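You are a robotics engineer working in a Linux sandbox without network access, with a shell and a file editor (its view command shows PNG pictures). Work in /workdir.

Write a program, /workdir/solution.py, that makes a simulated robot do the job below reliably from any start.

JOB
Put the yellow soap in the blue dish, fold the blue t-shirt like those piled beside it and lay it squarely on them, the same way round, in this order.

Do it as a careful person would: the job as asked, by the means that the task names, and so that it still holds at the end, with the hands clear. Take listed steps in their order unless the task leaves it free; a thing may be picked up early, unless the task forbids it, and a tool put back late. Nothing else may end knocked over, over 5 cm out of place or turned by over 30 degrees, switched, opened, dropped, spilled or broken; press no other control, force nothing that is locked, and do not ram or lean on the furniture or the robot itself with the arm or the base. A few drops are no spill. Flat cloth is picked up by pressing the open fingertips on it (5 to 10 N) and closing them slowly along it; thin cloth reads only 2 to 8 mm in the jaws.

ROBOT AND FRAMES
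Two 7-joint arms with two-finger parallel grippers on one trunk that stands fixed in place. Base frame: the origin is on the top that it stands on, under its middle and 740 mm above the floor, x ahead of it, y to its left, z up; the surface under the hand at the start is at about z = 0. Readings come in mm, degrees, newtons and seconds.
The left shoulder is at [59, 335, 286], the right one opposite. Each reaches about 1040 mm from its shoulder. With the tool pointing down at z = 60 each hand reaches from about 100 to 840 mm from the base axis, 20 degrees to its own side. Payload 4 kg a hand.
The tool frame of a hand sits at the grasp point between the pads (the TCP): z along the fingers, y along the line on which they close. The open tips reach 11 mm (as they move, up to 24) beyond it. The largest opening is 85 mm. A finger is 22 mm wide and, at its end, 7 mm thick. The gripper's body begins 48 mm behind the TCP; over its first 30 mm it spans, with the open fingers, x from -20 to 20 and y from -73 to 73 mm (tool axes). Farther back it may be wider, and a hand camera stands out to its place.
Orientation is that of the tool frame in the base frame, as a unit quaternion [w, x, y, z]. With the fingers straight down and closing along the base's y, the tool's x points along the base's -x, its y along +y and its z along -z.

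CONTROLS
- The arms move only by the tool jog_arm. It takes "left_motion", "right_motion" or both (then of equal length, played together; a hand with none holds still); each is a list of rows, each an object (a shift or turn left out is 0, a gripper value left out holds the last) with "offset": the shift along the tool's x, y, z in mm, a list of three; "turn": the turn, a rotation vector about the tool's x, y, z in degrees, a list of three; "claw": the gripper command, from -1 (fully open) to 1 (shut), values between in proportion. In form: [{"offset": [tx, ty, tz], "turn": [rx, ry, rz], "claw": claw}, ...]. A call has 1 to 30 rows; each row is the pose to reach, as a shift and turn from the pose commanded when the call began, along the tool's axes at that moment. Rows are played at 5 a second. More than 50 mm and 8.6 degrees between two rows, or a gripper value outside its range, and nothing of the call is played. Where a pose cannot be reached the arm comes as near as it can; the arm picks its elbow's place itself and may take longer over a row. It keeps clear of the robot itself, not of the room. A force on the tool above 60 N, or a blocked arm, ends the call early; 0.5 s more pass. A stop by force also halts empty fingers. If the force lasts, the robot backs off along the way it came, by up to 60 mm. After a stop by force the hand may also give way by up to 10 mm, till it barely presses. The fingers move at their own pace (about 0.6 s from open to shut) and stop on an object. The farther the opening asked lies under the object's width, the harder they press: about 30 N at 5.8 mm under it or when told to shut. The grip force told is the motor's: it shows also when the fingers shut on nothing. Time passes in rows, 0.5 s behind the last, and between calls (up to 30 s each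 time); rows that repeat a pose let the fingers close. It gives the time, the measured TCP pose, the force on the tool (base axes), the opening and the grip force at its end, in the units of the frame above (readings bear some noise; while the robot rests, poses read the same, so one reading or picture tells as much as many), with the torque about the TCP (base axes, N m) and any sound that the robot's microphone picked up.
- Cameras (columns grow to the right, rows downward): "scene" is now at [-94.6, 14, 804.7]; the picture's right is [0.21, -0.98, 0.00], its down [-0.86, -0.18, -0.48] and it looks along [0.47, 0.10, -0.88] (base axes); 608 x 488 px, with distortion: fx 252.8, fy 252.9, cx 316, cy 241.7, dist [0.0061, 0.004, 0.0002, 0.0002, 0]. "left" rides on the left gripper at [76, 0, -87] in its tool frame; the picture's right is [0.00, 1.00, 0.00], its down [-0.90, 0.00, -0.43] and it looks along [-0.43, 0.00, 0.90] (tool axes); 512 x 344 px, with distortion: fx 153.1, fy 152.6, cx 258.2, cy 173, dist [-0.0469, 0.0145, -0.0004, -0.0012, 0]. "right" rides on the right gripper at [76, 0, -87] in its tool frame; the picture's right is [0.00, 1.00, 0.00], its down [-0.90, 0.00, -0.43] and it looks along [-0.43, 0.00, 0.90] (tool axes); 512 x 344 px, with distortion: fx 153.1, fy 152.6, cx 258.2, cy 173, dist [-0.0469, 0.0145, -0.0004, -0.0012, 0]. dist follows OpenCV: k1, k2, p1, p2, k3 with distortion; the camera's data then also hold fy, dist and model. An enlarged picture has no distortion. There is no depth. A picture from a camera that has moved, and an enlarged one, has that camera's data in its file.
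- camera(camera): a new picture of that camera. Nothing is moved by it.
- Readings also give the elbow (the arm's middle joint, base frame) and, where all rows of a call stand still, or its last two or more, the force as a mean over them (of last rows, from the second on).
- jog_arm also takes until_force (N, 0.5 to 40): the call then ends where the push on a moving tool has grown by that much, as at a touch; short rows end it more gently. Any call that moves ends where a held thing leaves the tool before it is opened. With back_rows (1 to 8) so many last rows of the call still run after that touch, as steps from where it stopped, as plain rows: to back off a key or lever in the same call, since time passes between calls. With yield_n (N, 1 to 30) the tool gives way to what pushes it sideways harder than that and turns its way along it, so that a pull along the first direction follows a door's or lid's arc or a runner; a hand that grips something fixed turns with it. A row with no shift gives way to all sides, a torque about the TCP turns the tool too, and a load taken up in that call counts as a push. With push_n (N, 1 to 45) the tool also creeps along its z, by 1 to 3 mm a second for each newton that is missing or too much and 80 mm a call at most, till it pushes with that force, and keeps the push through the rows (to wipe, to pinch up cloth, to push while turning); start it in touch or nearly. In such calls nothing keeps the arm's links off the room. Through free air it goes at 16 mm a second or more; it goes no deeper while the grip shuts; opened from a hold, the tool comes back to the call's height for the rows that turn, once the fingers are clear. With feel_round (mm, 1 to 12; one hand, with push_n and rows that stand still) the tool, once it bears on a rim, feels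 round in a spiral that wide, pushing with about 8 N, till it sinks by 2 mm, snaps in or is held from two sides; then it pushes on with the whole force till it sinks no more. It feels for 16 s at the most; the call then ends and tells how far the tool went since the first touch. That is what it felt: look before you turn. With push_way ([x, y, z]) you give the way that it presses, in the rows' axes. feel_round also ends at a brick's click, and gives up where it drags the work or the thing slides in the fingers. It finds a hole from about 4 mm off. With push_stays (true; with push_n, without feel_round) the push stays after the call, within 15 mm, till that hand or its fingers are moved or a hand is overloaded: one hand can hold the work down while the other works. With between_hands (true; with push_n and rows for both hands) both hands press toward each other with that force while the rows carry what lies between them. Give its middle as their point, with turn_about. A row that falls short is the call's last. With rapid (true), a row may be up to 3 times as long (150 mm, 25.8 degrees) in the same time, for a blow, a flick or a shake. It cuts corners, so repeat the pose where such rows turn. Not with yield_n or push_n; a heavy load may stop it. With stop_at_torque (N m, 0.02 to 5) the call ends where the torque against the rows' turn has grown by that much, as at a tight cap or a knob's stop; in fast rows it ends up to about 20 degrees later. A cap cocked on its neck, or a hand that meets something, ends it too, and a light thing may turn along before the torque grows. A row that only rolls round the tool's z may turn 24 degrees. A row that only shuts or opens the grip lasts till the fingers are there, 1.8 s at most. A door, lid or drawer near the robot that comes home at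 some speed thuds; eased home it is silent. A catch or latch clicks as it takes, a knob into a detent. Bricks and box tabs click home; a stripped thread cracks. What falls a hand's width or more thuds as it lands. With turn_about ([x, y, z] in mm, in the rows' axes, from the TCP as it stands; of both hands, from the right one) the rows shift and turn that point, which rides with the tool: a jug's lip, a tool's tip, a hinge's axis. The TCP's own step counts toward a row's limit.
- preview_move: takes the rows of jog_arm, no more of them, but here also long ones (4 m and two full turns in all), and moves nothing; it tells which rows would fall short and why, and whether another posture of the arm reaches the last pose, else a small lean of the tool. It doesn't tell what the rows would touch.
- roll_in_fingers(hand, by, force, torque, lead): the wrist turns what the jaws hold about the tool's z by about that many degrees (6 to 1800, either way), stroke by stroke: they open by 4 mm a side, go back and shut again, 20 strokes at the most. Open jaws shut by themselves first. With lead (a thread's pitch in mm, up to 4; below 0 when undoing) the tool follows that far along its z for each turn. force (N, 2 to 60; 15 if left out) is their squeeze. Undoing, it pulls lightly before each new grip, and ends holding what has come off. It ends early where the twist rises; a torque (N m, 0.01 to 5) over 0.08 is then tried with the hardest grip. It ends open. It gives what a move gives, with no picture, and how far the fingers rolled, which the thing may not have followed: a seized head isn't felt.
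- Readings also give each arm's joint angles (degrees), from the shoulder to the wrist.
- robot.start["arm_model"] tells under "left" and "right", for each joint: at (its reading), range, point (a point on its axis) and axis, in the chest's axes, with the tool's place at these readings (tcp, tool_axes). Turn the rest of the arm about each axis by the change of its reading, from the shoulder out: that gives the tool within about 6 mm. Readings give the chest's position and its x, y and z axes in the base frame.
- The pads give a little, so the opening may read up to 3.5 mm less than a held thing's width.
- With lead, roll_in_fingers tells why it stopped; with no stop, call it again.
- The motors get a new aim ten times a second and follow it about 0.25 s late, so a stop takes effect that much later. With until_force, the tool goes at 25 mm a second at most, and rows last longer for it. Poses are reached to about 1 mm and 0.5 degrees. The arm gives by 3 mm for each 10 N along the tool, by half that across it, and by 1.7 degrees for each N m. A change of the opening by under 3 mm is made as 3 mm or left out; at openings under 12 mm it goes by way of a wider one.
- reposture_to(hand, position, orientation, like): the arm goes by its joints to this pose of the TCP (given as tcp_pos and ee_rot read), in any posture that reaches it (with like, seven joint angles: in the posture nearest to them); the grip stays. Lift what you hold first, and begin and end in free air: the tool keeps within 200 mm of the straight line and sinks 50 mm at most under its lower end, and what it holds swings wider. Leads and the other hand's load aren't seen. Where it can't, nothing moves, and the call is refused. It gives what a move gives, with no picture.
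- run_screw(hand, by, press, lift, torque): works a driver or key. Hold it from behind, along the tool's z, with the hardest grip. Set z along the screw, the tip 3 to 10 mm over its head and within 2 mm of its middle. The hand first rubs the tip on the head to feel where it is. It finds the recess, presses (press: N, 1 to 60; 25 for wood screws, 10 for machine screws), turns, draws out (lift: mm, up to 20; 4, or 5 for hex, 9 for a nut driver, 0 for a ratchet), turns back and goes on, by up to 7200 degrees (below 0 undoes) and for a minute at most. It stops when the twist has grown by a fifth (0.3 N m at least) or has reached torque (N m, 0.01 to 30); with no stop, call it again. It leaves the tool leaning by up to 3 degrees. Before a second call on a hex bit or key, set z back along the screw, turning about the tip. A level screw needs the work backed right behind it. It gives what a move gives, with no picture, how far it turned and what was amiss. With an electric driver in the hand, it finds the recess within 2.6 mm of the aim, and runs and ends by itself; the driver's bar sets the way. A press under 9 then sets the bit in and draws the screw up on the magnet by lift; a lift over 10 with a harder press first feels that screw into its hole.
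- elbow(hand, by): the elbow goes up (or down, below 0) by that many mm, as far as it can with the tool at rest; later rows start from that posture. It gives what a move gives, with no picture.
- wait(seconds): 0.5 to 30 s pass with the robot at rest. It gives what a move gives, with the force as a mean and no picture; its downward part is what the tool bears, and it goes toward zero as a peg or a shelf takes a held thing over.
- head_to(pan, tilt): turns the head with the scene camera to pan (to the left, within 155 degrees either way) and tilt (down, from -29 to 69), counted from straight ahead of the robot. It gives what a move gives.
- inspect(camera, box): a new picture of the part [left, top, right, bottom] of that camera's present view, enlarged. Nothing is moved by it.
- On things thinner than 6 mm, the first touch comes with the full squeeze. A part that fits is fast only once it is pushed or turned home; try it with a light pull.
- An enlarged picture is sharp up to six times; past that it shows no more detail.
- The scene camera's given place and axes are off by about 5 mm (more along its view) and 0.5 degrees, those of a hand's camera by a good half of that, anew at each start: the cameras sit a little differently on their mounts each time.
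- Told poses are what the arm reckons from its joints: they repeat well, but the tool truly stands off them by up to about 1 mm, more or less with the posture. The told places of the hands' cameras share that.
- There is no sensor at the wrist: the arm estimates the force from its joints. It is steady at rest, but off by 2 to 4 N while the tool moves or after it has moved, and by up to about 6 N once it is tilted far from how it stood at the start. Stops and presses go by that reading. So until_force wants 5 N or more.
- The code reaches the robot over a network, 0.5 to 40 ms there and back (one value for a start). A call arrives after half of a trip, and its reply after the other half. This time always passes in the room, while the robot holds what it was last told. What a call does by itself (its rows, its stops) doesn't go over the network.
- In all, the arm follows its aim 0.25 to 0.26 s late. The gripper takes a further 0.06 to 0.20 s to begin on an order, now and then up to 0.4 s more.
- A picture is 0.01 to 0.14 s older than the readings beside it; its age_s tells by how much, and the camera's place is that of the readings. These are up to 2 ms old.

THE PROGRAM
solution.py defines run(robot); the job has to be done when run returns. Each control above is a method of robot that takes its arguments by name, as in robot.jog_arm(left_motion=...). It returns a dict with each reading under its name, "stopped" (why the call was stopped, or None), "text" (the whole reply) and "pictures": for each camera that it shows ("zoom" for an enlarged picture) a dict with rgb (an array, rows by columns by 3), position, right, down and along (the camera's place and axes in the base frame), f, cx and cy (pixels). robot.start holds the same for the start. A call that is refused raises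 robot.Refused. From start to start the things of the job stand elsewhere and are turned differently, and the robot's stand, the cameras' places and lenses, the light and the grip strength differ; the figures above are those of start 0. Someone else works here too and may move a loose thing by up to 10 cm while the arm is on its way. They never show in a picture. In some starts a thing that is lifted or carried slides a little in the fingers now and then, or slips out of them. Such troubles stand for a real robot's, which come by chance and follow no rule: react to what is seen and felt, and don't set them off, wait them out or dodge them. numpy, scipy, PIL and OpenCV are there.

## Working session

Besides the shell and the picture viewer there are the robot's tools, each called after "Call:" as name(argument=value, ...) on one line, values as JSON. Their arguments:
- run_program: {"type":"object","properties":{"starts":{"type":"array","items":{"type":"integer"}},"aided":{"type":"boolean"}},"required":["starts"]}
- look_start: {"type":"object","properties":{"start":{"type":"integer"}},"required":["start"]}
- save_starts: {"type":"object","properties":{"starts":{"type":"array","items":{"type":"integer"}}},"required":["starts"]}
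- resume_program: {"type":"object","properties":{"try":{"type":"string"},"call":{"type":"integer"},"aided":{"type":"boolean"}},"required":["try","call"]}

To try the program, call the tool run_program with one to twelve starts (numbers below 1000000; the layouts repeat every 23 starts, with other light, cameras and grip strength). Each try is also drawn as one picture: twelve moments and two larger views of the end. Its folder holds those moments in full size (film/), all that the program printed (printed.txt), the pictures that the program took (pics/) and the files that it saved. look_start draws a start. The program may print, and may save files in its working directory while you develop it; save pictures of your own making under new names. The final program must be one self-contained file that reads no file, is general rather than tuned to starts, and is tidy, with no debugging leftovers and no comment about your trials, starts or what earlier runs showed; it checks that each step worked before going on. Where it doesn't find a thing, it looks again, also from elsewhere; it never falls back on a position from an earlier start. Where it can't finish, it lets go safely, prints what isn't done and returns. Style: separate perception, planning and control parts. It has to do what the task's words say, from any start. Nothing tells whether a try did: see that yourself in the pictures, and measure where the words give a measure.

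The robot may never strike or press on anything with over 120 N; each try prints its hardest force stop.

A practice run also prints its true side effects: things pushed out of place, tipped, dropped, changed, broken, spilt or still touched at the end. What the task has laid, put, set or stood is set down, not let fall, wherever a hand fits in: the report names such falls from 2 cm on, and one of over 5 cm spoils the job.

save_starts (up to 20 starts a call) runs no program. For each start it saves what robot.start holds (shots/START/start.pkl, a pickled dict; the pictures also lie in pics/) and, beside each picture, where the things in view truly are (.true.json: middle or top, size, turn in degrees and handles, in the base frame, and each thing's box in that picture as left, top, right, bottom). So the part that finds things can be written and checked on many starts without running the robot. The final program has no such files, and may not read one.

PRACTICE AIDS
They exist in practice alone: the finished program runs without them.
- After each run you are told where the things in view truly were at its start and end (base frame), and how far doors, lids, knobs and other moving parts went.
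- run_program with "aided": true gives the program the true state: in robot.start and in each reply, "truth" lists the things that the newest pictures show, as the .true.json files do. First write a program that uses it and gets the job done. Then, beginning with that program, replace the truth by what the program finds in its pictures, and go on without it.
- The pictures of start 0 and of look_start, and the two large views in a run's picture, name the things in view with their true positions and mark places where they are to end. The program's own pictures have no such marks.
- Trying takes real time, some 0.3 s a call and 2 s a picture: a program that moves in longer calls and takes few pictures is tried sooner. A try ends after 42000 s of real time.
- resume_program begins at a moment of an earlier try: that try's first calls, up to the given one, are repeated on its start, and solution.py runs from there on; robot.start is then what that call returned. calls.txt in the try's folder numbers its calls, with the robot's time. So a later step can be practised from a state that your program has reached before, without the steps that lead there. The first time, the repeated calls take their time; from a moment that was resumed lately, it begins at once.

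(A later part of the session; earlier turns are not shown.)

```bash
cd /workdir; cat src/a_geometry.py src/b_perception.py
```

```text
"""Put the soap in the dish, fold the t-shirt and lay it on the pile.

The parts, in order: geometry, perception, planning, control, and the steps of the job.
Lengths are in mm and angles in degrees, in the base frame; the table top is z = 0.
"""
import contextlib
import itertools
import math
from dataclasses import dataclass, replace

import cv2
import numpy as np
from scipy.spatial.transform import Rotation

HANDS = ('left', 'right')
SIDE = {'left': 1, 'right': -1}
OTHER = {'left': 'right', 'right': 'left'}
FULL_OPENING = 85.0


class Failure(Exception):
    """A step of the job cannot be done."""


# ======================================================================== geometry

UP = np.array([0.0, 0.0, 1.0])


def flat(point):
    return np.array([point[0], point[1], 0.0])


def unit(vector):
    return np.asarray(vector, float) / np.linalg.norm(vector)


def heading(angle):
    return np.array([math.cos(math.radians(angle)), math.sin(math.radians(angle)), 0.0])


def azimuth(vector):
    return math.degrees(math.atan2(vector[1], vector[0]))


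def wrap(angle, period=360.0):
    return (angle + period / 2) % period - period / 2


def turn(axis, angle):
    return Rotation.from_rotvec(np.asarray(axis, float) * angle, degrees=True)


@dataclass
class Frame:
    """Axes on the table: u runs along the yaw and v to the left of it."""
    origin: np.ndarray
    yaw: float

    @property
    def along(self):
        return heading(self.yaw)

    @property
    def across(self):
        return heading(self.yaw + 90)

    def point(self, u, v, z=0.0):
        return flat(self.origin) + u * self.along + v * self.across + z * UP

    def local(self, points):
        return (np.asarray(points)[..., :2] - self.origin[:2]) @ np.array([self.along[:2], self.across[:2]]).T

    def extents(self, points):
        """The least and the greatest (u, v) of the points."""
        return np.percentile(self.local(points), [0, 100], axis=0)


@dataclass
class Box(Frame):
    """A rectangle about the origin, with the height of its top."""
    length: float = 0.0
    width: float = 0.0
    top: float = 0.0

    def outside(self, points):
        """How far the points lie outside the rectangle; negative inside it."""
        return (np.abs(self.local(points)) - [self.length / 2, self.width / 2]).max(axis=-1)

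    def facing(self, yaw):
        """The same rectangle, its axis reversed if that brings it nearer to this yaw."""
        return replace(self, yaw=yaw + wrap(self.yaw - yaw, 180))


@dataclass
class Pose:
    """A pose of the TCP, with the opening to ask for (None keeps the last)."""
    position: np.ndarray
    rotation: Rotation
    opening: float = None

    def shifted(self, shift, opening=None):
        return Pose(self.position + shift, self.rotation, self.opening if opening is None else opening)

    def angle_to(self, other):
        return math.degrees((self.rotation.inv() * other.rotation).magnitude())

    def flipped(self):
        """The same grip with the two fingers exchanged."""
        return replace(self, rotation=self.rotation * turn(UP, 180))


def fingertip_pose(tip, closing, opening, pointing=-UP):
    """The pose that has the middle of the fingertips at `tip`, closing along `closing`."""
    x = unit(np.cross(closing, pointing))
    rotation = Rotation.from_matrix(np.array([x, np.cross(pointing, x), pointing]).T)
    beyond_tcp = 24.3 - 13.3 * (opening / FULL_OPENING) ** 2.2
    return Pose(tip - beyond_tcp * pointing, rotation, opening)


def in_steps(starts, paths, step, step_turn=8.0):
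    """Cut the hands' paths (equally many poses each) into rows that are played together."""
    rows = {hand: [] for hand in paths}
    now = dict(starts)
    for goals in zip(*paths.values()):
        legs = {hand: (goal, goal.position - now[hand].position,
                       (now[hand].rotation.inv() * goal.rotation).as_rotvec(degrees=True))
                for hand, goal in zip(paths, goals)}
        count = max(1, *(math.ceil(max(np.linalg.norm(shift) / step, np.linalg.norm(twist) / step_turn))
                         for _, shift, twist in legs.values()))
        for hand, (goal, shift, twist) in legs.items():
            rows[hand] += [Pose(now[hand].position + shift * k / count,
                                now[hand].rotation * turn(twist, k / count), goal.opening)
                           for k in range(1, count + 1)]
            now[hand] = goal
    return rows


# ======================================================================== perception

CELL = 2.0
VIEW_REACH = 560.0
ABOVE_FINGERS, WHOLE_PICTURE = 0.12, 0.9
RED = 0.14
SOAP_TOP, DISH_TOP, PACKET_TOP, PILE_GUESS, PILE_EDGE = 26.0, 18.0, 20.0, 40.0, 10.0
CORNER_MARGIN, CUFF_MARGIN = 20.0, 42.0
EDGE_TOLERANCE, STICKING_OUT = 25.0, 15.0


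def disc(radius):
    size = 2 * round(radius / CELL) + 1
    return cv2.getStructuringElement(cv2.MORPH_ELLIPSE, (size, size))


def grow(mask, radius):
    return cv2.dilate(mask.astype(np.uint8), disc(radius)) > 0


def drop_thin(mask, radius):
    return cv2.morphologyEx(mask.astype(np.uint8), cv2.MORPH_OPEN, disc(radius)) > 0


@dataclass
class Patch:
    """A connected part of a top view: its cells, its outline on the table, and whether all of it is in view."""
    mask: np.ndarray
    outline: np.ndarray
    whole: bool

    @property
    def area(self):
        return self.mask.sum() * CELL ** 2

    def box(self, top=0.0):
        """The smallest rectangle round it, with the long side as its axis."""
        centre, (length, width), yaw = cv2.minAreaRect(self.outline.astype(np.float32))
        if length < width:
            length, width, yaw = width, length, yaw + 90
        return Box(flat(centre), yaw, length + CELL, width + CELL, top)


@dataclass
class Sighting:
    box: Box
    patch: Patch
    view: 'TopView'


class TopView:
    """A picture laid on a level plane, without the robot's own parts: the balls, and the rows below `free_to`."""

    def __init__(self, picture, balls, height, free_to=ABOVE_FINGERS):
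        self.picture, self.balls, self.height, self.free_to = picture, balls, height, free_to
        camera = np.asarray(picture['position'], float)
        self.corner = camera[:2] - VIEW_REACH
        steps = np.arange(0, 2 * VIEW_REACH, CELL)
        self.cells = np.stack(np.meshgrid(steps, steps), axis=-1) + self.corner
        rays = np.dstack([self.cells, np.full(self.cells.shape[:2], height)]) - camera
        depth = np.maximum(rays @ picture['along'], 1.0)
        x, y = rays @ picture['right'] / depth, rays @ picture['down'] / depth
        k1, k2, p1, p2, k3 = picture['dist']
        r2 = x * x + y * y
        radial = 1 + r2 * (k1 + r2 * (k2 + r2 * k3))
        column = picture['cx'] + picture['f'] * (x * radial + 2 * p1 * x * y + p2 * (r2 + 2 * x * x))
        row = picture['cy'] + picture['fy'] * (y * radial + p1 * (r2 + 2 * y * y) + 2 * p2 * x * y)
        seen = ((r2 < 4) & (y < free_to) & (row >= 0) & (column >= 0)
                & (column <= picture['rgb'].shape[1] - 1)).astype(np.uint8)
        for ball, radius in balls:
            if ball[2] < camera[2] - 2 * radius:
                scale = (camera[2] - height) / (camera[2] - ball[2])
                centre = (camera[:2] + (ball - camera)[:2] * scale - self.corner) / CELL
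                cv2.circle(seen, tuple(round(c) for c in centre), round(radius * scale / CELL), 0, -1)
        self.seen = cv2.copyMakeBorder(seen[1:-1, 1:-1], 1, 1, 1, 1, cv2.BORDER_CONSTANT, value=0) > 0
        smooth = cv2.GaussianBlur(picture['rgb'].astype(np.float32), (0, 0), 0.7) + 4
        self.red, self.green, self.blue = cv2.split(cv2.remap(
            smooth, np.float32(column), np.float32(row), cv2.INTER_LINEAR, borderMode=cv2.BORDER_REPLICATE))
        self.greenness, self.blueness = np.log(self.green / self.red), np.log(self.blue / self.red)
        self.redness = self.blueness - 2 * self.greenness

    def at(self, height):
        return TopView(self.picture, self.balls, height, self.free_to)

    def patches(self, mask, least_area):
        """The connected parts of the mask with their holes filled, the largest first."""
        contours, _ = cv2.findContours((mask & self.seen).astype(np.uint8), cv2.RETR_EXTERNAL, cv2.CHAIN_APPROX_NONE)
        unseen, found = grow(~self.seen, 4), []
        for contour in sorted(contours, key=cv2.contourArea, reverse=True):
            if cv2.contourArea(contour) * CELL ** 2 >= least_area:
                filled = cv2.drawContours(np.zeros(mask.shape, np.uint8), [contour], -1, 1, -1) > 0
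                found.append(Patch(filled, contour[:, 0] * CELL + self.corner, not (filled & unseen).any()))
        return found

    def sharpen(self, patch, feature, margin=8.0):
        """Move the outline to where the feature is halfway between the patch and its surroundings."""
        near = grow(patch.mask, margin)
        around = grow(near, 10) & ~near & self.seen
        if not around.any():
            return patch
        level = (np.median(feature[patch.mask]) + np.median(feature[around])) / 2
        core = ~grow(~patch.mask, margin)
        return (self.patches(drop_thin(core | near & (feature > level), 2), patch.area / 3) or [patch])[0]


def fit_box(patch, yaw, top=0.0):
    """The rectangle along whose sides most of the outline runs, starting from about this yaw."""
    points = patch.outline
    for _ in range(4):
        frame = Frame(flat(points.mean(axis=0)), yaw)
        local = frame.local(points)
        low, high = np.percentile(local, [4, 96], axis=0)
        middle, half = (low + high) / 2, (high - low) / 2
        sides, slopes, weights = np.zeros((2, 2)), [], []
        for axis, end in itertools.product((0, 1), (0, 1)):
            run, level = local[:, 1 - axis] - middle[1 - axis], local[:, axis]
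            on_side = (np.abs(run) < 0.8 * half[1 - axis]) & ((level > middle[axis]) == end)
            run, level = run[on_side], level[on_side]
            slope, sides[axis, end] = fit_line(run, level)
            slopes.append(slope if axis else -slope)
            weights.append(half[1 - axis] ** 2 / (2 + np.std(level - slope * run) ** 2))
        yaw += math.degrees(np.average(slopes, weights=weights))
    return Box(frame.point(*sides.mean(axis=1)), frame.yaw, *(sides[:, 1] - sides[:, 0] + CELL), top)


def fit_packet(patch, yaw):
    """The rectangle of a folded shirt, its axis the one of its four that is nearest to this yaw."""
    return fit_box(patch, yaw + wrap(patch.box().yaw - yaw, 90), PACKET_TOP)


def fit_line(x, y):
    """Slope and intercept of a line that outliers hardly move."""
    if len(np.unique(x)) < 3:
        raise Failure('an edge could not be made out')
    weights = np.ones(len(x))
    for _ in range(8):
        slope, intercept = np.polyfit(x, y, 1, w=weights)
        weights = 1 / np.sqrt(np.maximum(np.abs(y - slope * x - intercept), 1.0))
    return slope, intercept


def find_pile(view):
    """The pile's top shirt; its axis runs from the collar to the folded edge, next to which the print lies."""
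    for patch in view.patches(drop_thin(view.redness > RED, 4), 12000):
        level = np.percentile(view.redness[patch.mask], 60)
        hull = cv2.convexHull(np.argwhere(patch.mask)[:, ::-1].astype(np.int32))
        filled = cv2.fillConvexPoly(np.zeros(patch.mask.shape, np.uint8), hull, 1) > 0
        patch = view.patches(filled, 0)[0]
        box = patch.box()
        if not (130 < box.width and box.length < 330 and patch.area > 0.7 * box.length * box.width):
            continue
        print_cells = view.cells[drop_thin(filled & (view.redness < 0.2 * level), 14)]
        if len(print_cells) * CELL ** 2 > 1200:
            to_print = azimuth(print_cells.mean(axis=0) - box.origin[:2])
            return Sighting(fit_box(patch, to_print + wrap(box.yaw - to_print, 90), view.height), patch, view)
    return None


def find_dish(view):
    """The small, deep blue thing. What lies in it makes it paler."""
    for least in (0.1, 0.4):
        blue = (view.blueness > least) & (view.greenness > least / 2) & (view.blue > 30)
        for patch in view.patches(drop_thin(blue, 2), 1500):
            box = patch.box()
            deep_blue = (view.blueness[patch.mask] > 0.5).sum() * CELL ** 2 > 200
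            if 55 < box.width and box.length < 190 and (deep_blue or patch.whole):
                patch = view.sharpen(patch, view.blue - view.red)
                return Sighting(patch.box(view.height), patch, view)
    return None


def find_soap(view):
    """The pale yellow bar, brighter than its surroundings. It is preferred to a shine in the dish, which is bluer."""
    pale = (view.greenness > -0.19) & (view.blueness < 0.02) & (view.green > np.median(view.green[view.seen]))
    bars = []
    for patch in view.patches(drop_thin(pale, 10), 1500):
        patch = view.sharpen(patch, view.green + view.red - np.maximum(4 * (view.blue - view.red), 0), 4)
        box, around = patch.box(view.height), grow(patch.mask, 24) & ~grow(patch.mask, 8) & view.seen
        if (25 < box.width < 72 and 45 < box.length < 115 and patch.area > 0.64 * box.length * box.width
                and around.any() and np.median(view.red[around]) < 0.87 * np.median(view.red[patch.mask])):
            bars.append(Sighting(box, patch, view))
    return min(bars, key=lambda bar: (not bar.patch.whole, np.median(view.blueness[bar.patch.mask])), default=None)


def soap_lies_in(dish):
    """Whether the bar shows inside the sighted dish, clear of its rim."""
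    soap = find_soap(dish.view.at(SOAP_TOP))
    return soap is not None and dish.box.outside(soap.patch.outline).max() < -2


def dish_is_at(view, dish):
    """Whether as much of the dish as is in view lies where it is expected."""
    free = view.seen & ~grow((view.greenness > -0.19) & (view.blueness < 0.2), 4)
    expected, blue = free & (dish.outside(view.cells) < 0), free & (view.blueness > 0.2) & (view.greenness > 0.1)
    blue &= dish.outside(view.cells) < 25
    return expected.sum() * CELL ** 2 > 2500 and (expected & blue).sum() > 0.78 * (expected | blue).sum()


def cloth_patch(view):
    """The light blue cloth."""
    bluish = (view.greenness > -0.04) & (view.blueness > -0.04) & view.seen
    if not bluish.any():
        return None
    bright = view.green > 0.4 * np.percentile(view.green[bluish], 80)
    patches = [patch for patch in view.patches(drop_thin(bluish & bright, 4), 15000)
               if np.median(view.blueness[patch.mask]) > 0.0]
    return view.sharpen(patches[0], np.where(bright, view.blue - view.red, -255), 6) if patches else None


def find_cloth(view):
    patch = cloth_patch(view)
    if patch is None:
        return None
    low, high = patch.outline.min(axis=0), patch.outline.max(axis=0)
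    return Sighting(Box(flat((low + high) / 2), 0.0, *(high - low)), patch, view)


@dataclass
class Edge:
    """A point on the cloth's edge, and the way out across it."""
    point: np.ndarray
    outward: np.ndarray


def mirror_axis(outline):
    """The yaw from the collar to the hem of a shirt that lies open."""
    points = outline[::6] - outline[::6].mean(axis=0)

    def mismatch(yaw):
        local = Frame(np.zeros(3), yaw).local(points)
        local[:, 1] -= (local[:, 1].min() + local[:, 1].max()) / 2
        return np.linalg.norm(local[:, None] - local * [1, -1], axis=-1).min(axis=1).mean()

    yaw = min(np.arange(0.0, 180, 3), key=mismatch)
    local = Frame(np.zeros(3), yaw).local(points)
    sleeves = local[[local[:, 1].argmin(), local[:, 1].argmax()], 0].mean()
    return wrap(yaw + (180 if sleeves > (local[:, 0].min() + local[:, 0].max()) / 2 else 0))


def side_edge(outline, frame, side):
    """The straight edge on this side (1 is left) of the body's lower half: a point on it near the hem, and its yaw."""
    u, v = frame.local(outline).T
    hem = np.percentile(u, 95)
    lower = (u < hem - 30) & (u > hem - 0.5 * (hem - u.min()))
    on_edge = lower & (side * (v - v[lower].mean()) > 0)
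    slope, level = fit_line(u[on_edge] - hem, v[on_edge])
    return Frame(frame.point(hem, level + side * CELL / 2), frame.yaw + math.degrees(math.atan(slope)))


def end_of(outline, frame, v, end=1):
    """The u at which the cloth ends ahead (or behind, with end = -1) on the line v."""
    local = frame.local(outline)
    nearest = np.abs(local[:, 1] - v)
    levels = end * local[nearest < nearest.min() + 10, 0]
    return end * (np.median(levels[levels > levels.max() - 20]) + CELL / 2)


def find_hem_corner(outline, yaw, side):
    """The side edge next to the hem."""
    edge = side_edge(outline, Frame(np.zeros(3), yaw), side)
    return Edge(edge.point(end_of(outline, edge, -side * 25) - CORNER_MARGIN, 0), side * edge.across)


def find_cuff(outline, yaw, side):
    """The cuff next to its upper corner, if a sleeve stands out on this side."""
    edge = side_edge(outline, Frame(np.zeros(3), yaw), side)
    local = edge.local(outline)
    tip = local[np.argmax(side * local[:, 1])]
    distance = np.linalg.norm(local - tip, axis=1)
    cuff, top = (local[(distance > 20) & (distance < 85) & (way * (local[:, 0] - tip[0]) > 5)] for way in (1, -1))
    if side * tip[1] < 40 or min(len(cuff), len(top)) < 10:
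        return None
    (slope, level), (top_slope, top_level) = fit_line(*cuff.T), fit_line(*top.T)
    corner = np.clip((top_level - level) / (slope - top_slope), tip[0] - 20, tip[0] + 20)
    along = unit(edge.along + slope * edge.across)
    return Edge(edge.point(corner, level + slope * corner + side * CELL / 2) + CUFF_MARGIN * along,
                side * np.cross(UP, along))


def find_swing(before, after, strip):
    """The angle by which the strip has swung about its hem between two views; 0 if its two edges do not agree."""
    edges = []
    for patch, side in itertools.product(map(cloth_patch, (before, after)), (1, -1)):
        if patch is None:
            return 0.0
        u, v = strip.local(patch.outline).T
        on_edge = (np.abs(u + strip.length / 4) < 30) & (np.abs(side * v - strip.width / 2) < 40)
        if on_edge.sum() < 20:
            return 0.0
        edges.append(v[on_edge].mean())
    shifts = np.subtract(edges[2:], edges[:2])
    return -math.degrees(shifts.mean() / (0.8 * strip.length)) if np.ptp(shifts) < 8 else 0.0


def shows_print(packet, shirt):
    """Whether the shirt's print lies on top, in the half ahead of the packet's middle."""
    view, mask = shirt.view, shirt.patch.mask
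    cells = view.cells[drop_thin(mask & (view.blueness < np.median(view.blueness[mask]) - 0.2), 14)]
    return len(cells) * CELL ** 2 > 1200 and packet.local(cells.mean(axis=0))[0] > 0


def find_fault(shirt, pile):
    """What keeps the sighted shirt from lying neatly on the pile as it was sighted before, or None."""
    packet, outline = fit_packet(shirt.patch, pile.box.yaw), shirt.patch.outline
    if not shows_print(packet, shirt):
        return 'it does not lie the same way round as the others'
    if max(abs(packet.length - pile.box.length), abs(packet.width - pile.box.width)) > EDGE_TOLERANCE:
        return 'its size is not that of the others'
    if np.abs(pile.box.extents(outline) - pile.box.extents(pile.patch.outline)).max() > EDGE_TOLERANCE:
        return 'its edges are off those of the pile'
    without_collar = outline[packet.local(outline)[:, 0] > -packet.length / 2]
    return 'a part of it sticks out' if packet.outside(without_collar).max() > STICKING_OUT else None
```

```bash
cd /workdir; cat src/c_arms.py src/d_plans.py
```

```text
# ======================================================================== planning: the arms

UPPER_ARM, FOREARM, HAND_LENGTH = 420.8, 314.3, 309.6
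CAMERA_OFFSET = np.array([76.0, 0.0, -87.0])
GRIPPER_BALLS = np.array([[0, 25, -65], [0, -25, -65], [76, 0, -95], [55, 0, -155], [0, 0, 0]])
BALL_RADII = np.array([50.0] * 5 + [46] * 8 + [42] * 7 + [44] * 5 + [40, 40, 32, 36, 22])
COLUMN, LINKS, WRIST_ON, CAMERA_BALLS = slice(0, 5), slice(5, 25), slice(20, None), slice(27, 29)
MAST, MAST_RADIUS = np.array([-30.0, 0.0]), 40.0
BACK_LIMIT = -150.0
SWIVELS = (-70, -50, -30, -10, 10, 30, 50, 70)
LIMIT_WEIGHTS = np.array([2, 3, 2, 8, 2, 3, 2])
TRAVEL_HEIGHT, SAFE_ROOM = 120.0, 20.0


def axis_turn(axis, angle):
    x, y, z = axis
    cross = np.array([[0, -z, y], [z, 0, -x], [-y, x, 0]])
    return np.eye(3) + math.sin(angle) * cross + (1 - math.cos(angle)) * cross @ cross


def euler_zyz(matrix, sign):
    return (math.atan2(sign * matrix[1, 2], sign * matrix[0, 2]), sign * math.acos(np.clip(matrix[2, 2], -1, 1)),
            math.atan2(sign * matrix[2, 1], -sign * matrix[2, 0]))


class Arm:
    """One arm's kinematics, and its shape as a string of balls."""

    def __init__(self, start, hand):
        model = start['arm_model'][hand]
        axes, chest = np.array(start['chest axes'], float).T, np.array(start['chest position'], float)
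        self.at, self.range = np.array(model['at']), np.array(model['range'])
        self.points = np.array(model['point']) @ axes.T + chest
        self.axes = np.array([unit(axes @ axis) for axis in model['axis']])
        self.tcp, self.tool = axes @ model['tcp'] + chest, axes @ np.array(model['tool_axes']).T
        self.shoulder = flat(self.points[0]) + UP * self.points[1][2]

    def forward(self, joints):
        """The TCP, the tool's axes, and a point and the axis of each joint."""
        rotation, shift, points, axes = np.eye(3), np.zeros(3), [], []
        for point, axis, angle in zip(self.points, self.axes, np.radians(joints - self.at)):
            points.append(rotation @ point + shift)
            axes.append(rotation @ axis)
            step = axis_turn(axis, angle)
            shift, rotation = shift + rotation @ (point - step @ point), rotation @ step
        return rotation @ self.tcp + shift, rotation @ self.tool, np.array(points), np.array(axes)

    def solve(self, joints, pose):
        """The joint angles for the pose that are nearest to the given ones, and whether they reach it."""
        joints, goal = np.array(joints, float), pose.rotation.as_matrix()
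        for _ in range(12):
            tcp, tool, points, axes = self.forward(joints)
            error = np.r_[(pose.position - tcp) / 300, Rotation.from_matrix(goal @ tool.T).as_rotvec()]
            if np.abs(error).max() < 1e-3:
                return joints, True
            jacobian = np.vstack([np.cross(axes, tcp - points).T / 300, axes.T])
            step = jacobian.T @ np.linalg.solve(jacobian @ jacobian.T + 1e-4 * np.eye(6), error)
            joints += np.degrees(step * min(1, 0.3 / np.abs(step).max()))
        return joints, False

    def posture(self, pose, swivel):
        """Joint angles for the pose, the elbow swung outward from straight up by `swivel`."""
        sense, tool = -self.axes[0][2], pose.rotation.as_matrix()
        to_wrist = pose.position - tool[:, 2] * HAND_LENGTH - self.shoulder
        line, span = unit(to_wrist), np.clip(np.linalg.norm(to_wrist), 200, UPPER_ARM + FOREARM - 1)
        bend = turn(line, -sense * swivel).apply(unit(UP - line * line[2]))
        ahead = (UPPER_ARM ** 2 - FOREARM ** 2 + span ** 2) / (2 * span)
        upper = (line * ahead + bend * math.sqrt(UPPER_ARM ** 2 - ahead ** 2)) / UPPER_ARM
        fore = (line * span - upper * UPPER_ARM) / FOREARM
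        hinge = unit(np.cross(upper, fore))
        q1, q2, q3 = euler_zyz(np.c_[np.cross(hinge, upper), hinge, upper], 1 if upper[:2] @ line[:2] > -0.25 else -1)
        wrist = np.c_[np.cross(hinge, fore), hinge, fore].T @ tool @ np.diag([-1.0, -1, 1])
        q5, q6, q7 = euler_zyz(wrist, 1 if abs(euler_zyz(wrist, 1)[0]) <= 1.7 else -1)
        q4 = math.acos(np.clip(upper @ fore, -1, 1))
        return self.solve(np.degrees([-sense * q1, q2, sense * q3, q4, sense * q5, q6, sense * q7]), pose)[0]

    def balls(self, joints):
        tcp, tool, points, _ = self.forward(joints)
        shoulder, elbow, wrist = points[1], points[3], points[5]
        return np.vstack([np.linspace(flat(shoulder), shoulder, 5), np.linspace(shoulder, elbow, 9)[1:],
                          np.linspace(elbow, wrist, 9)[1:-1], np.linspace(wrist, tcp - 110 * tool[:, 2], 5),
                          tcp + GRIPPER_BALLS @ tool.T])

    def sweep(self, joints, path):
        """Follow the path from these joint angles as the arm's controller would. Gives None where it cannot."""
        track, room = [], math.inf
        for pose in path:
            joints, reached = self.solve(joints, pose)
            track.append(joints)
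            to_limit = np.minimum(joints - self.range[:, 0], self.range[:, 1] - joints) * LIMIT_WEIGHTS
            room = min(room, to_limit.min())
            if room < -40 or not reached:
                return None
        balls = np.array([self.balls(joints) for joints in track])
        return Sweep(path, track, balls, min(room, room_around(balls)))

    def trip(self, joints, pose, goal):
        """The way to the start of the goal's sweep. The posture is changed on arrival, or first if that is safer."""
        path = self.swing(pose, goal.path[0])
        trips = []
        for known, order in ((joints, 1), (goal.joints[0], -1)):
            if sweep := self.sweep(known, path[::order]):
                track = sweep.joints[::order]
                changes = np.vstack([np.linspace(joints, track[0], 5), np.linspace(track[-1], goal.joints[0], 5)])
                balls = np.concatenate([sweep.balls, [self.balls(between) for between in changes]])
                trips.append(Sweep(path, track, balls, min(sweep.room, room_around(balls))))
                if trips[-1].room > SAFE_ROOM:
                    break
        blind = Sweep(path, [joints], np.array([self.balls(joints), goal.balls[0]]), -math.inf)
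        return max(trips, key=lambda trip: trip.room, default=blind)

    def polar(self, pose):
        """A pose as radius, azimuth and height about the shoulder, the tool's spin, and its lean (a vector)."""
        offset = pose.position - flat(self.shoulder)
        local = turn(UP, -azimuth(offset)) * pose.rotation
        fingers = local.apply(UP)
        lean = np.cross(-UP, fingers)
        lean *= math.degrees(math.acos(np.clip(-fingers[2], -1, 1))) / max(np.linalg.norm(lean), 1e-9)
        spin = azimuth((turn(lean, -1) * local).apply([1, 0, 0]))
        return np.r_[np.linalg.norm(offset[:2]), azimuth(offset), offset[2], spin, lean]

    def swing(self, start, goal):
        """A way through the air, round the shoulder, that keeps the last joint within its range."""
        first, last = self.polar(start), self.polar(goal)
        count = 2 + int(np.abs((last - first) / [38, 4.5, 38, 7, 7, 7, 7]).max())
        return [Pose(flat(self.shoulder) + radius * heading(angle) + max(height, TRAVEL_HEIGHT) * UP,
                     turn(UP, angle) * turn(lean, 1) * turn(UP, spin) * turn([1, 0, 0], 180), goal.opening)
                for radius, angle, height, spin, *lean in np.linspace(first, last, count)] + [goal]


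@dataclass
class Sweep:
    """A path, the joint angles and balls along it, and the least room left on the way."""
    path: list
    joints: list
    balls: np.ndarray
    room: float


def gap(first, second, first_part=slice(None), second_part=slice(None)):
    """The least room between two strings of balls, moment by moment."""
    distance = np.linalg.norm(first[..., first_part, None, :] - second[..., None, second_part, :], axis=-1)
    return (distance - BALL_RADII[first_part, None] - BALL_RADII[second_part]).min()


def room_around(balls):
    """The least room that an arm leaves to the table, the wall behind it, the head's mast and its own column."""
    to_mast = np.linalg.norm(balls[..., :2] - MAST, axis=-1) - BALL_RADII - MAST_RADIUS
    to_table, to_wall = balls[..., 2] - BALL_RADII, balls[..., 0] - BALL_RADII - BACK_LIMIT
    return min(to_mast.min(), to_wall.min(), to_table[:, LINKS].min(), to_table[:, CAMERA_BALLS].min(),
               gap(balls, balls, COLUMN, WRIST_ON))


def choose_postures(arms, joints, paths, may_flip=True):
    """For paths that are played together, the finger order and elbow of each arm that leave the most room."""
    options = []
    for hand, path in in_steps({hand: path[0] for hand, path in paths.items()}, paths, 60.0, 12.0).items():
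        arm = arms[hand]
        ways = [path, [pose.flipped() for pose in path]] if may_flip else [path]
        options.append([(sweep, 0.1 * abs(swivel - 10) + 0.03 * np.abs(sweep.joints[0] - joints[hand]).max())
                        for way in ways if abs(arm.polar(way[0])[3]) < 150
                        for swivel in SWIVELS if (sweep := arm.sweep(arm.posture(way[0], swivel), way))])
    best, best_score, best_room = None, -math.inf, -math.inf
    for (first, first_cost), (second, second_cost) in itertools.product(*options):
        room = min(first.room, second.room, gap(first.balls, second.balls))
        score = min(room, 60) - first_cost - second_cost
        if score > best_score:
            best, best_score, best_room = dict(zip(paths, (first, second))), score, room
    return best, best_room


def choose_trips(arms, joints, poses, sweeps):
    """The arms' ways to the starts of their sweeps, in the better order, and the room left between the arms."""
    trips = {hand: arms[hand].trip(joints[hand], poses[hand], sweeps[hand]) for hand in HANDS}
    rooms = {(first, second): min(gap(trips[first].balls, arms[second].balls(joints[second])),
                                  gap(trips[second].balls, sweeps[first].balls[0]))
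             for first, second in itertools.permutations(HANDS)}
    order = max(rooms, key=rooms.get)
    room = min(rooms[order], *(trip.room + SAFE_ROOM for trip in trips.values()))
    return {hand: trips[hand] for hand in order}, room


def camera_pose(arm, spot, height, facing=None):
    """The pose that has the hand's camera at this height, with the spot in the middle of its free view."""
    ahead = heading(azimuth(spot - arm.shoulder) if facing is None else facing)
    position = flat(spot) + (0.08 * height - CAMERA_OFFSET[0]) * ahead + (height + CAMERA_OFFSET[2]) * UP
    return Pose(position, turn(UP, azimuth(ahead)) * turn([1, 0, 0], 180), FULL_OPENING)


def rest_pose(arm):
    return camera_pose(arm, flat(arm.shoulder) + [380, 0.35 * arm.shoulder[1], 0], 320)


# ======================================================================== planning: the moves

@dataclass(frozen=True)
class Pinch:
    """How an edge of cloth is taken and put down."""
    opening: float      # of the fingers as they come down astride the edge
    inset: float        # of the inner finger from the edge
    thickness: float    # of the cloth under the inner finger
    tilt: float         # of the fingers, so that the outer one reaches the table and catches every layer
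    landing: float      # height of the fingertips over the support when they let go
    pitch: float        # of the fingers, back toward the cloth, when they let go
    release: tuple      # way ahead, rise and opening: the trailing finger lays the edge flat and leaves


WIPE = ((0, 0, 0), (0, 0, 16), (12, 0, 40), (45, 0, 40), (35, 20, 40), (35, 85, 40))
SLIP_OUT = ((0, 0, 0), (0, 0, 16), (12, 3, 40), (20, 10, 40), (45, 12, 40), (38, 30, 40), (38, 85, 40))
SIDE_PINCH = Pinch(opening=40, inset=28, thickness=3, tilt=4.5, landing=12, pitch=0, release=WIPE)
HEM_PINCH = Pinch(opening=52, inset=38, thickness=7, tilt=7, landing=24, pitch=0, release=WIPE)
PACKET_PINCH = Pinch(opening=54, inset=38, thickness=10, tilt=0, landing=18, pitch=30, release=SLIP_OUT)
HOVER = 100.0
CREASE_ALLOWANCE, HEM_TAPER = 0.5, 6.0
HEM_MARGIN, COLLAR_ROOM, HANDS_APART = 30.0, 128.0, 142.0
PACKET_MARGIN, PACKET_STUB, PACKET_LEAN, PACKET_DRAG = 36.0, 22.0, 28.0, 4.0
LAY_RISE, LAY_BULGE, LAY_CREEP = 15.0, 1.3, 4.0
PAST_COLUMN, OVER_PILE = 250.0, 30.0


@dataclass
class ClothPath:
    """One hand's poses for each stage of a move of cloth."""
    reach: list
    pinch: list
    lift: list
    carry: list
    release: list

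    def outline(self):
        return self.reach + self.lift + self.carry + self.release


def descent(touch):
    return [touch.shifted(HOVER * UP), touch.shifted(20 * UP), touch]


def edge_grip(edge, outward, pinch, fingers=-UP):
    """Come down astride the edge, and close slowly toward the inner finger."""
    lower_corner, tilt = 11 * np.linalg.norm(fingers[:2]), turn(np.cross(UP, outward), pinch.tilt)
    middle = flat(edge) + outward * (pinch.opening / 2 - pinch.inset) + (pinch.thickness + 2 + lower_corner) * UP
    touch = fingertip_pose(middle, tilt.apply(outward), pinch.opening, tilt.apply(fingers))
    openings = [pinch.opening, *np.linspace(pinch.opening, 13, round((pinch.opening - 9) / 4)), 0, 0, 0]
    shifts = np.linspace(0, pinch.opening / 2 - 2, len(openings) + 1)[1:]
    return descent(touch), [touch.shifted(-outward * shift, opening) for shift, opening in zip(shifts, openings)]


def plan_flap(edge, outward, crease, toward_flap, pinch, drag):
    """Take the edge, pull the cloth by `drag`, and lay the edge down at its mirror image across the crease."""
    reach, closing = edge_grip(edge, outward, pinch)
    held = flat(edge) - outward * pinch.inset + drag
    radius = (held - drag - crease) @ toward_flap
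    swing = 2 * wrap(azimuth(toward_flap) - azimuth(outward))
    lift = [fingertip_pose(held + shift + (pinch.thickness + 7) * UP, outward, 0) for shift in (-drag, 0)]
    carry = []
    for share in np.linspace(0, 1, 7)[1:]:
        cos, sin = math.cos(share * math.pi), math.sin(share * math.pi)
        slack = radius / (abs(cos) ** 1.3 + abs(sin) ** 1.3) ** (1 / 1.3)
        tip = held + toward_flap * (slack * cos - radius) + (pinch.landing + 0.9 * slack * sin) * UP
        back = turn(UP, swing * share).apply(outward)
        pitch = turn(np.cross(back, UP), pinch.pitch * share)
        carry.append(fingertip_pose(tip, pitch.apply(back), 0, pitch.apply(-UP)))
    release = [carry[-1].shifted(rise * UP - ahead * toward_flap, opening) for ahead, rise, opening in pinch.release]
    return ClothPath(reach, closing, lift, carry, release)


def plan_side_fold(hem_corner, cuff, crease, side, drag):
    """The hand on that side takes the hem's corner, and the other one reaches across for the sleeve.

    What lies folded already is left alone. The hem goes in a little farther, so that it will lie hidden.
    """
    outward = side * crease.across
    near = 'left' if outward[1] > 0 else 'right'
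    grips = {near: (hem_corner, crease.origin - HEM_TAPER * outward), OTHER[near]: (cuff, crease.origin)}
    return {hand: plan_flap(edge.point, edge.outward, line, outward, SIDE_PINCH, drag)
            for hand, (edge, line) in grips.items() if edge and (edge.point - line) @ outward > SIDE_PINCH.inset + 10}


def plan_hem_fold(strip, outline, swing=0.0):
    """Both hands take the hem, draw the collar away from the robot, and lay the hem on it.

    `swing` is the angle by which the strip has turned about the hands in being drawn.
    """
    collar, held = strip.local(outline)[:, 0].min(), strip.length / 2 - HEM_PINCH.inset
    drag = max(COLLAR_ROOM - strip.point(collar, 0)[0], 10) * strip.along
    swung = Frame(strip.point(held, 0), strip.yaw + swing)
    paths = {}
    for hand in HANDS:
        v = SIDE[hand] * max(strip.width / 2 - HEM_MARGIN, HANDS_APART / 2)
        hem = end_of(outline, strip, v)
        crease = swung.point((hem + collar) / 2 - held, v)
        paths[hand] = plan_flap(strip.point(hem, v), strip.along, crease, swung.along, HEM_PINCH, drag)
    return paths


def plan_turn(packet, goal, angle):
    """Open fingers come down on the packet's middle, and slide it to the goal as they turn."""
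    touch = fingertip_pose(packet.point(0, 0, packet.top), packet.across, FULL_OPENING)
    slide = [Pose(touch.position + flat(goal - packet.origin) * share, turn(UP, angle * share) * touch.rotation)
             for share in np.linspace(0, 1, 7)[1:]]
    return ClothPath(descent(touch), [], [], [touch] * 5 + slide, [slide[-1].shifted(HOVER * UP)])


def finger_way(frame, lean, pitch):
    """Fingers leaned from straight down toward the frame's left, and pitched toward its back."""
    lean, pitch = np.radians(lean), np.radians(pitch)
    return (np.multiply.outer(np.sin(lean), frame.across) - np.multiply.outer(np.cos(lean) * np.sin(pitch), frame.along)
            - np.multiply.outer(np.cos(lean) * np.cos(pitch), UP))


def reaching_pose(arms, hand, tip, frame, lean, pitch):
    """The hold on an edge across the frame that is nearest to this lean and pitch and within the arm's reach."""
    leans, pitches = (grid.ravel() for grid in np.meshgrid(np.arange(-74, 76, 2.0), np.arange(-50, 82, 2.0)))
    ways = finger_way(frame, leans, pitches)
    wrists = tip - (HAND_LENGTH + 24) * ways
    shoulder, other_column = arms[hand].shoulder, arms[OTHER[hand]].shoulder[:2]
    span = np.linalg.norm(wrists - shoulder, axis=1)
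    links = np.concatenate([np.linspace(tip - 90 * ways, wrists, 6), np.linspace(wrists, shoulder, 12)])
    to_column = np.linalg.norm(links[..., :2] - other_column, axis=-1).min(axis=0)
    lack = np.maximum([span - (UPPER_ARM + FOREARM - 25), 290 - span, 135 - to_column, tip[2] + 90 - wrists[:, 2]], 0)
    best = np.argmin(200 * lack.sum(axis=0) + (leans - lean) ** 2 + 0.4 * (pitches - pitch) ** 2)
    return fingertip_pose(tip, -turn(frame.across, pitches[best]).apply(frame.along), 0, ways[best])


def plan_lay(arms, hand, packet, outline, pile):
    """Lift the packet by the folded edge at its back, and lay it on the pile from the collar on.

    That turns it over. The hand that is farther from the pile leans, to reach past the other arm. Where it cannot
    pitch back as it should, it rises as it opens, so that its trailing finger does not drag the fold along.
    """
    pinch, pile_side = PACKET_PINCH, np.sign(pile.origin[1])
    lean = 0.0 if SIDE[hand] == pile_side else pile_side * PACKET_LEAN
    v = SIDE[hand] * (packet.width / 2 - PACKET_MARGIN)
    edge, hang = end_of(outline, packet, v, -1), packet.length - PACKET_STUB
    high, low = pile.top + hang + 35, pile.top + pinch.landing + 11 * math.sin(math.radians(abs(lean)))
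    first, last = -packet.length / 2 - PACKET_DRAG - LAY_CREEP, packet.length / 2 - PACKET_STUB - LAY_CREEP
    past_column = Frame(flat(arms['left'].shoulder) * [1, pile_side, 0] + [PAST_COLUMN, 0, 0],
                        packet.yaw + wrap(pile.yaw - packet.yaw) / 2)

    def held(frame, u, z, pitch=0.0):
        return reaching_pose(arms, hand, frame.point(u, v, z), frame, lean, pitch)

    reach, closing = edge_grip(packet.point(edge, v), -packet.along, pinch, finger_way(packet, lean, 0))
    lift, *carry = [held(packet, edge + pinch.inset + hang * ahead, z)
                    for ahead, z in ((0, 30), (0.15, 30 + 0.45 * hang), (0.3, 30 + 0.85 * hang), (0.3, high))]
    carry += [held(past_column, 0, high), held(pile, OVER_PILE, high), *[held(pile, first, high)] * 7]
    for share in np.linspace(0, 1, 7):
        height = pile.top + (low - pile.top) * share + (hang + LAY_RISE) * (1 - share ** LAY_BULGE)
        carry.append(held(pile, first + (last - first) * share, height, pinch.pitch * share))
    pitch_lost = math.sin(math.radians(pinch.pitch)) - carry[-1].rotation.apply([0, 1, 0])[2]
    release = [replace(held(pile, last + ahead, low + rise + pitch_lost * opening / 2, pinch.pitch), opening=opening)
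               for ahead, rise, opening in pinch.release]
    return ClothPath(reach, closing, [lift], carry, release)


SOAP_GRIP_HEIGHT, SOAP_LIFT = 6.0, 46.0


def soap_hold(box, height, width):
    """The hold on a bar of this width that lies as the box does, with the fingertips at this height."""
    return replace(fingertip_pose(box.point(0, 0, height), -box.across, width), opening=0)


def soap_lift(soap, dish, pile):
    """How far to lift the bar: little, but enough for the things on the way."""
    passes_pile = pile.outside(np.linspace(soap.origin, dish.origin, 20)).min() < soap.length / 2 + 15
    return max(SOAP_LIFT, passes_pile * (pile.top + 12))
```

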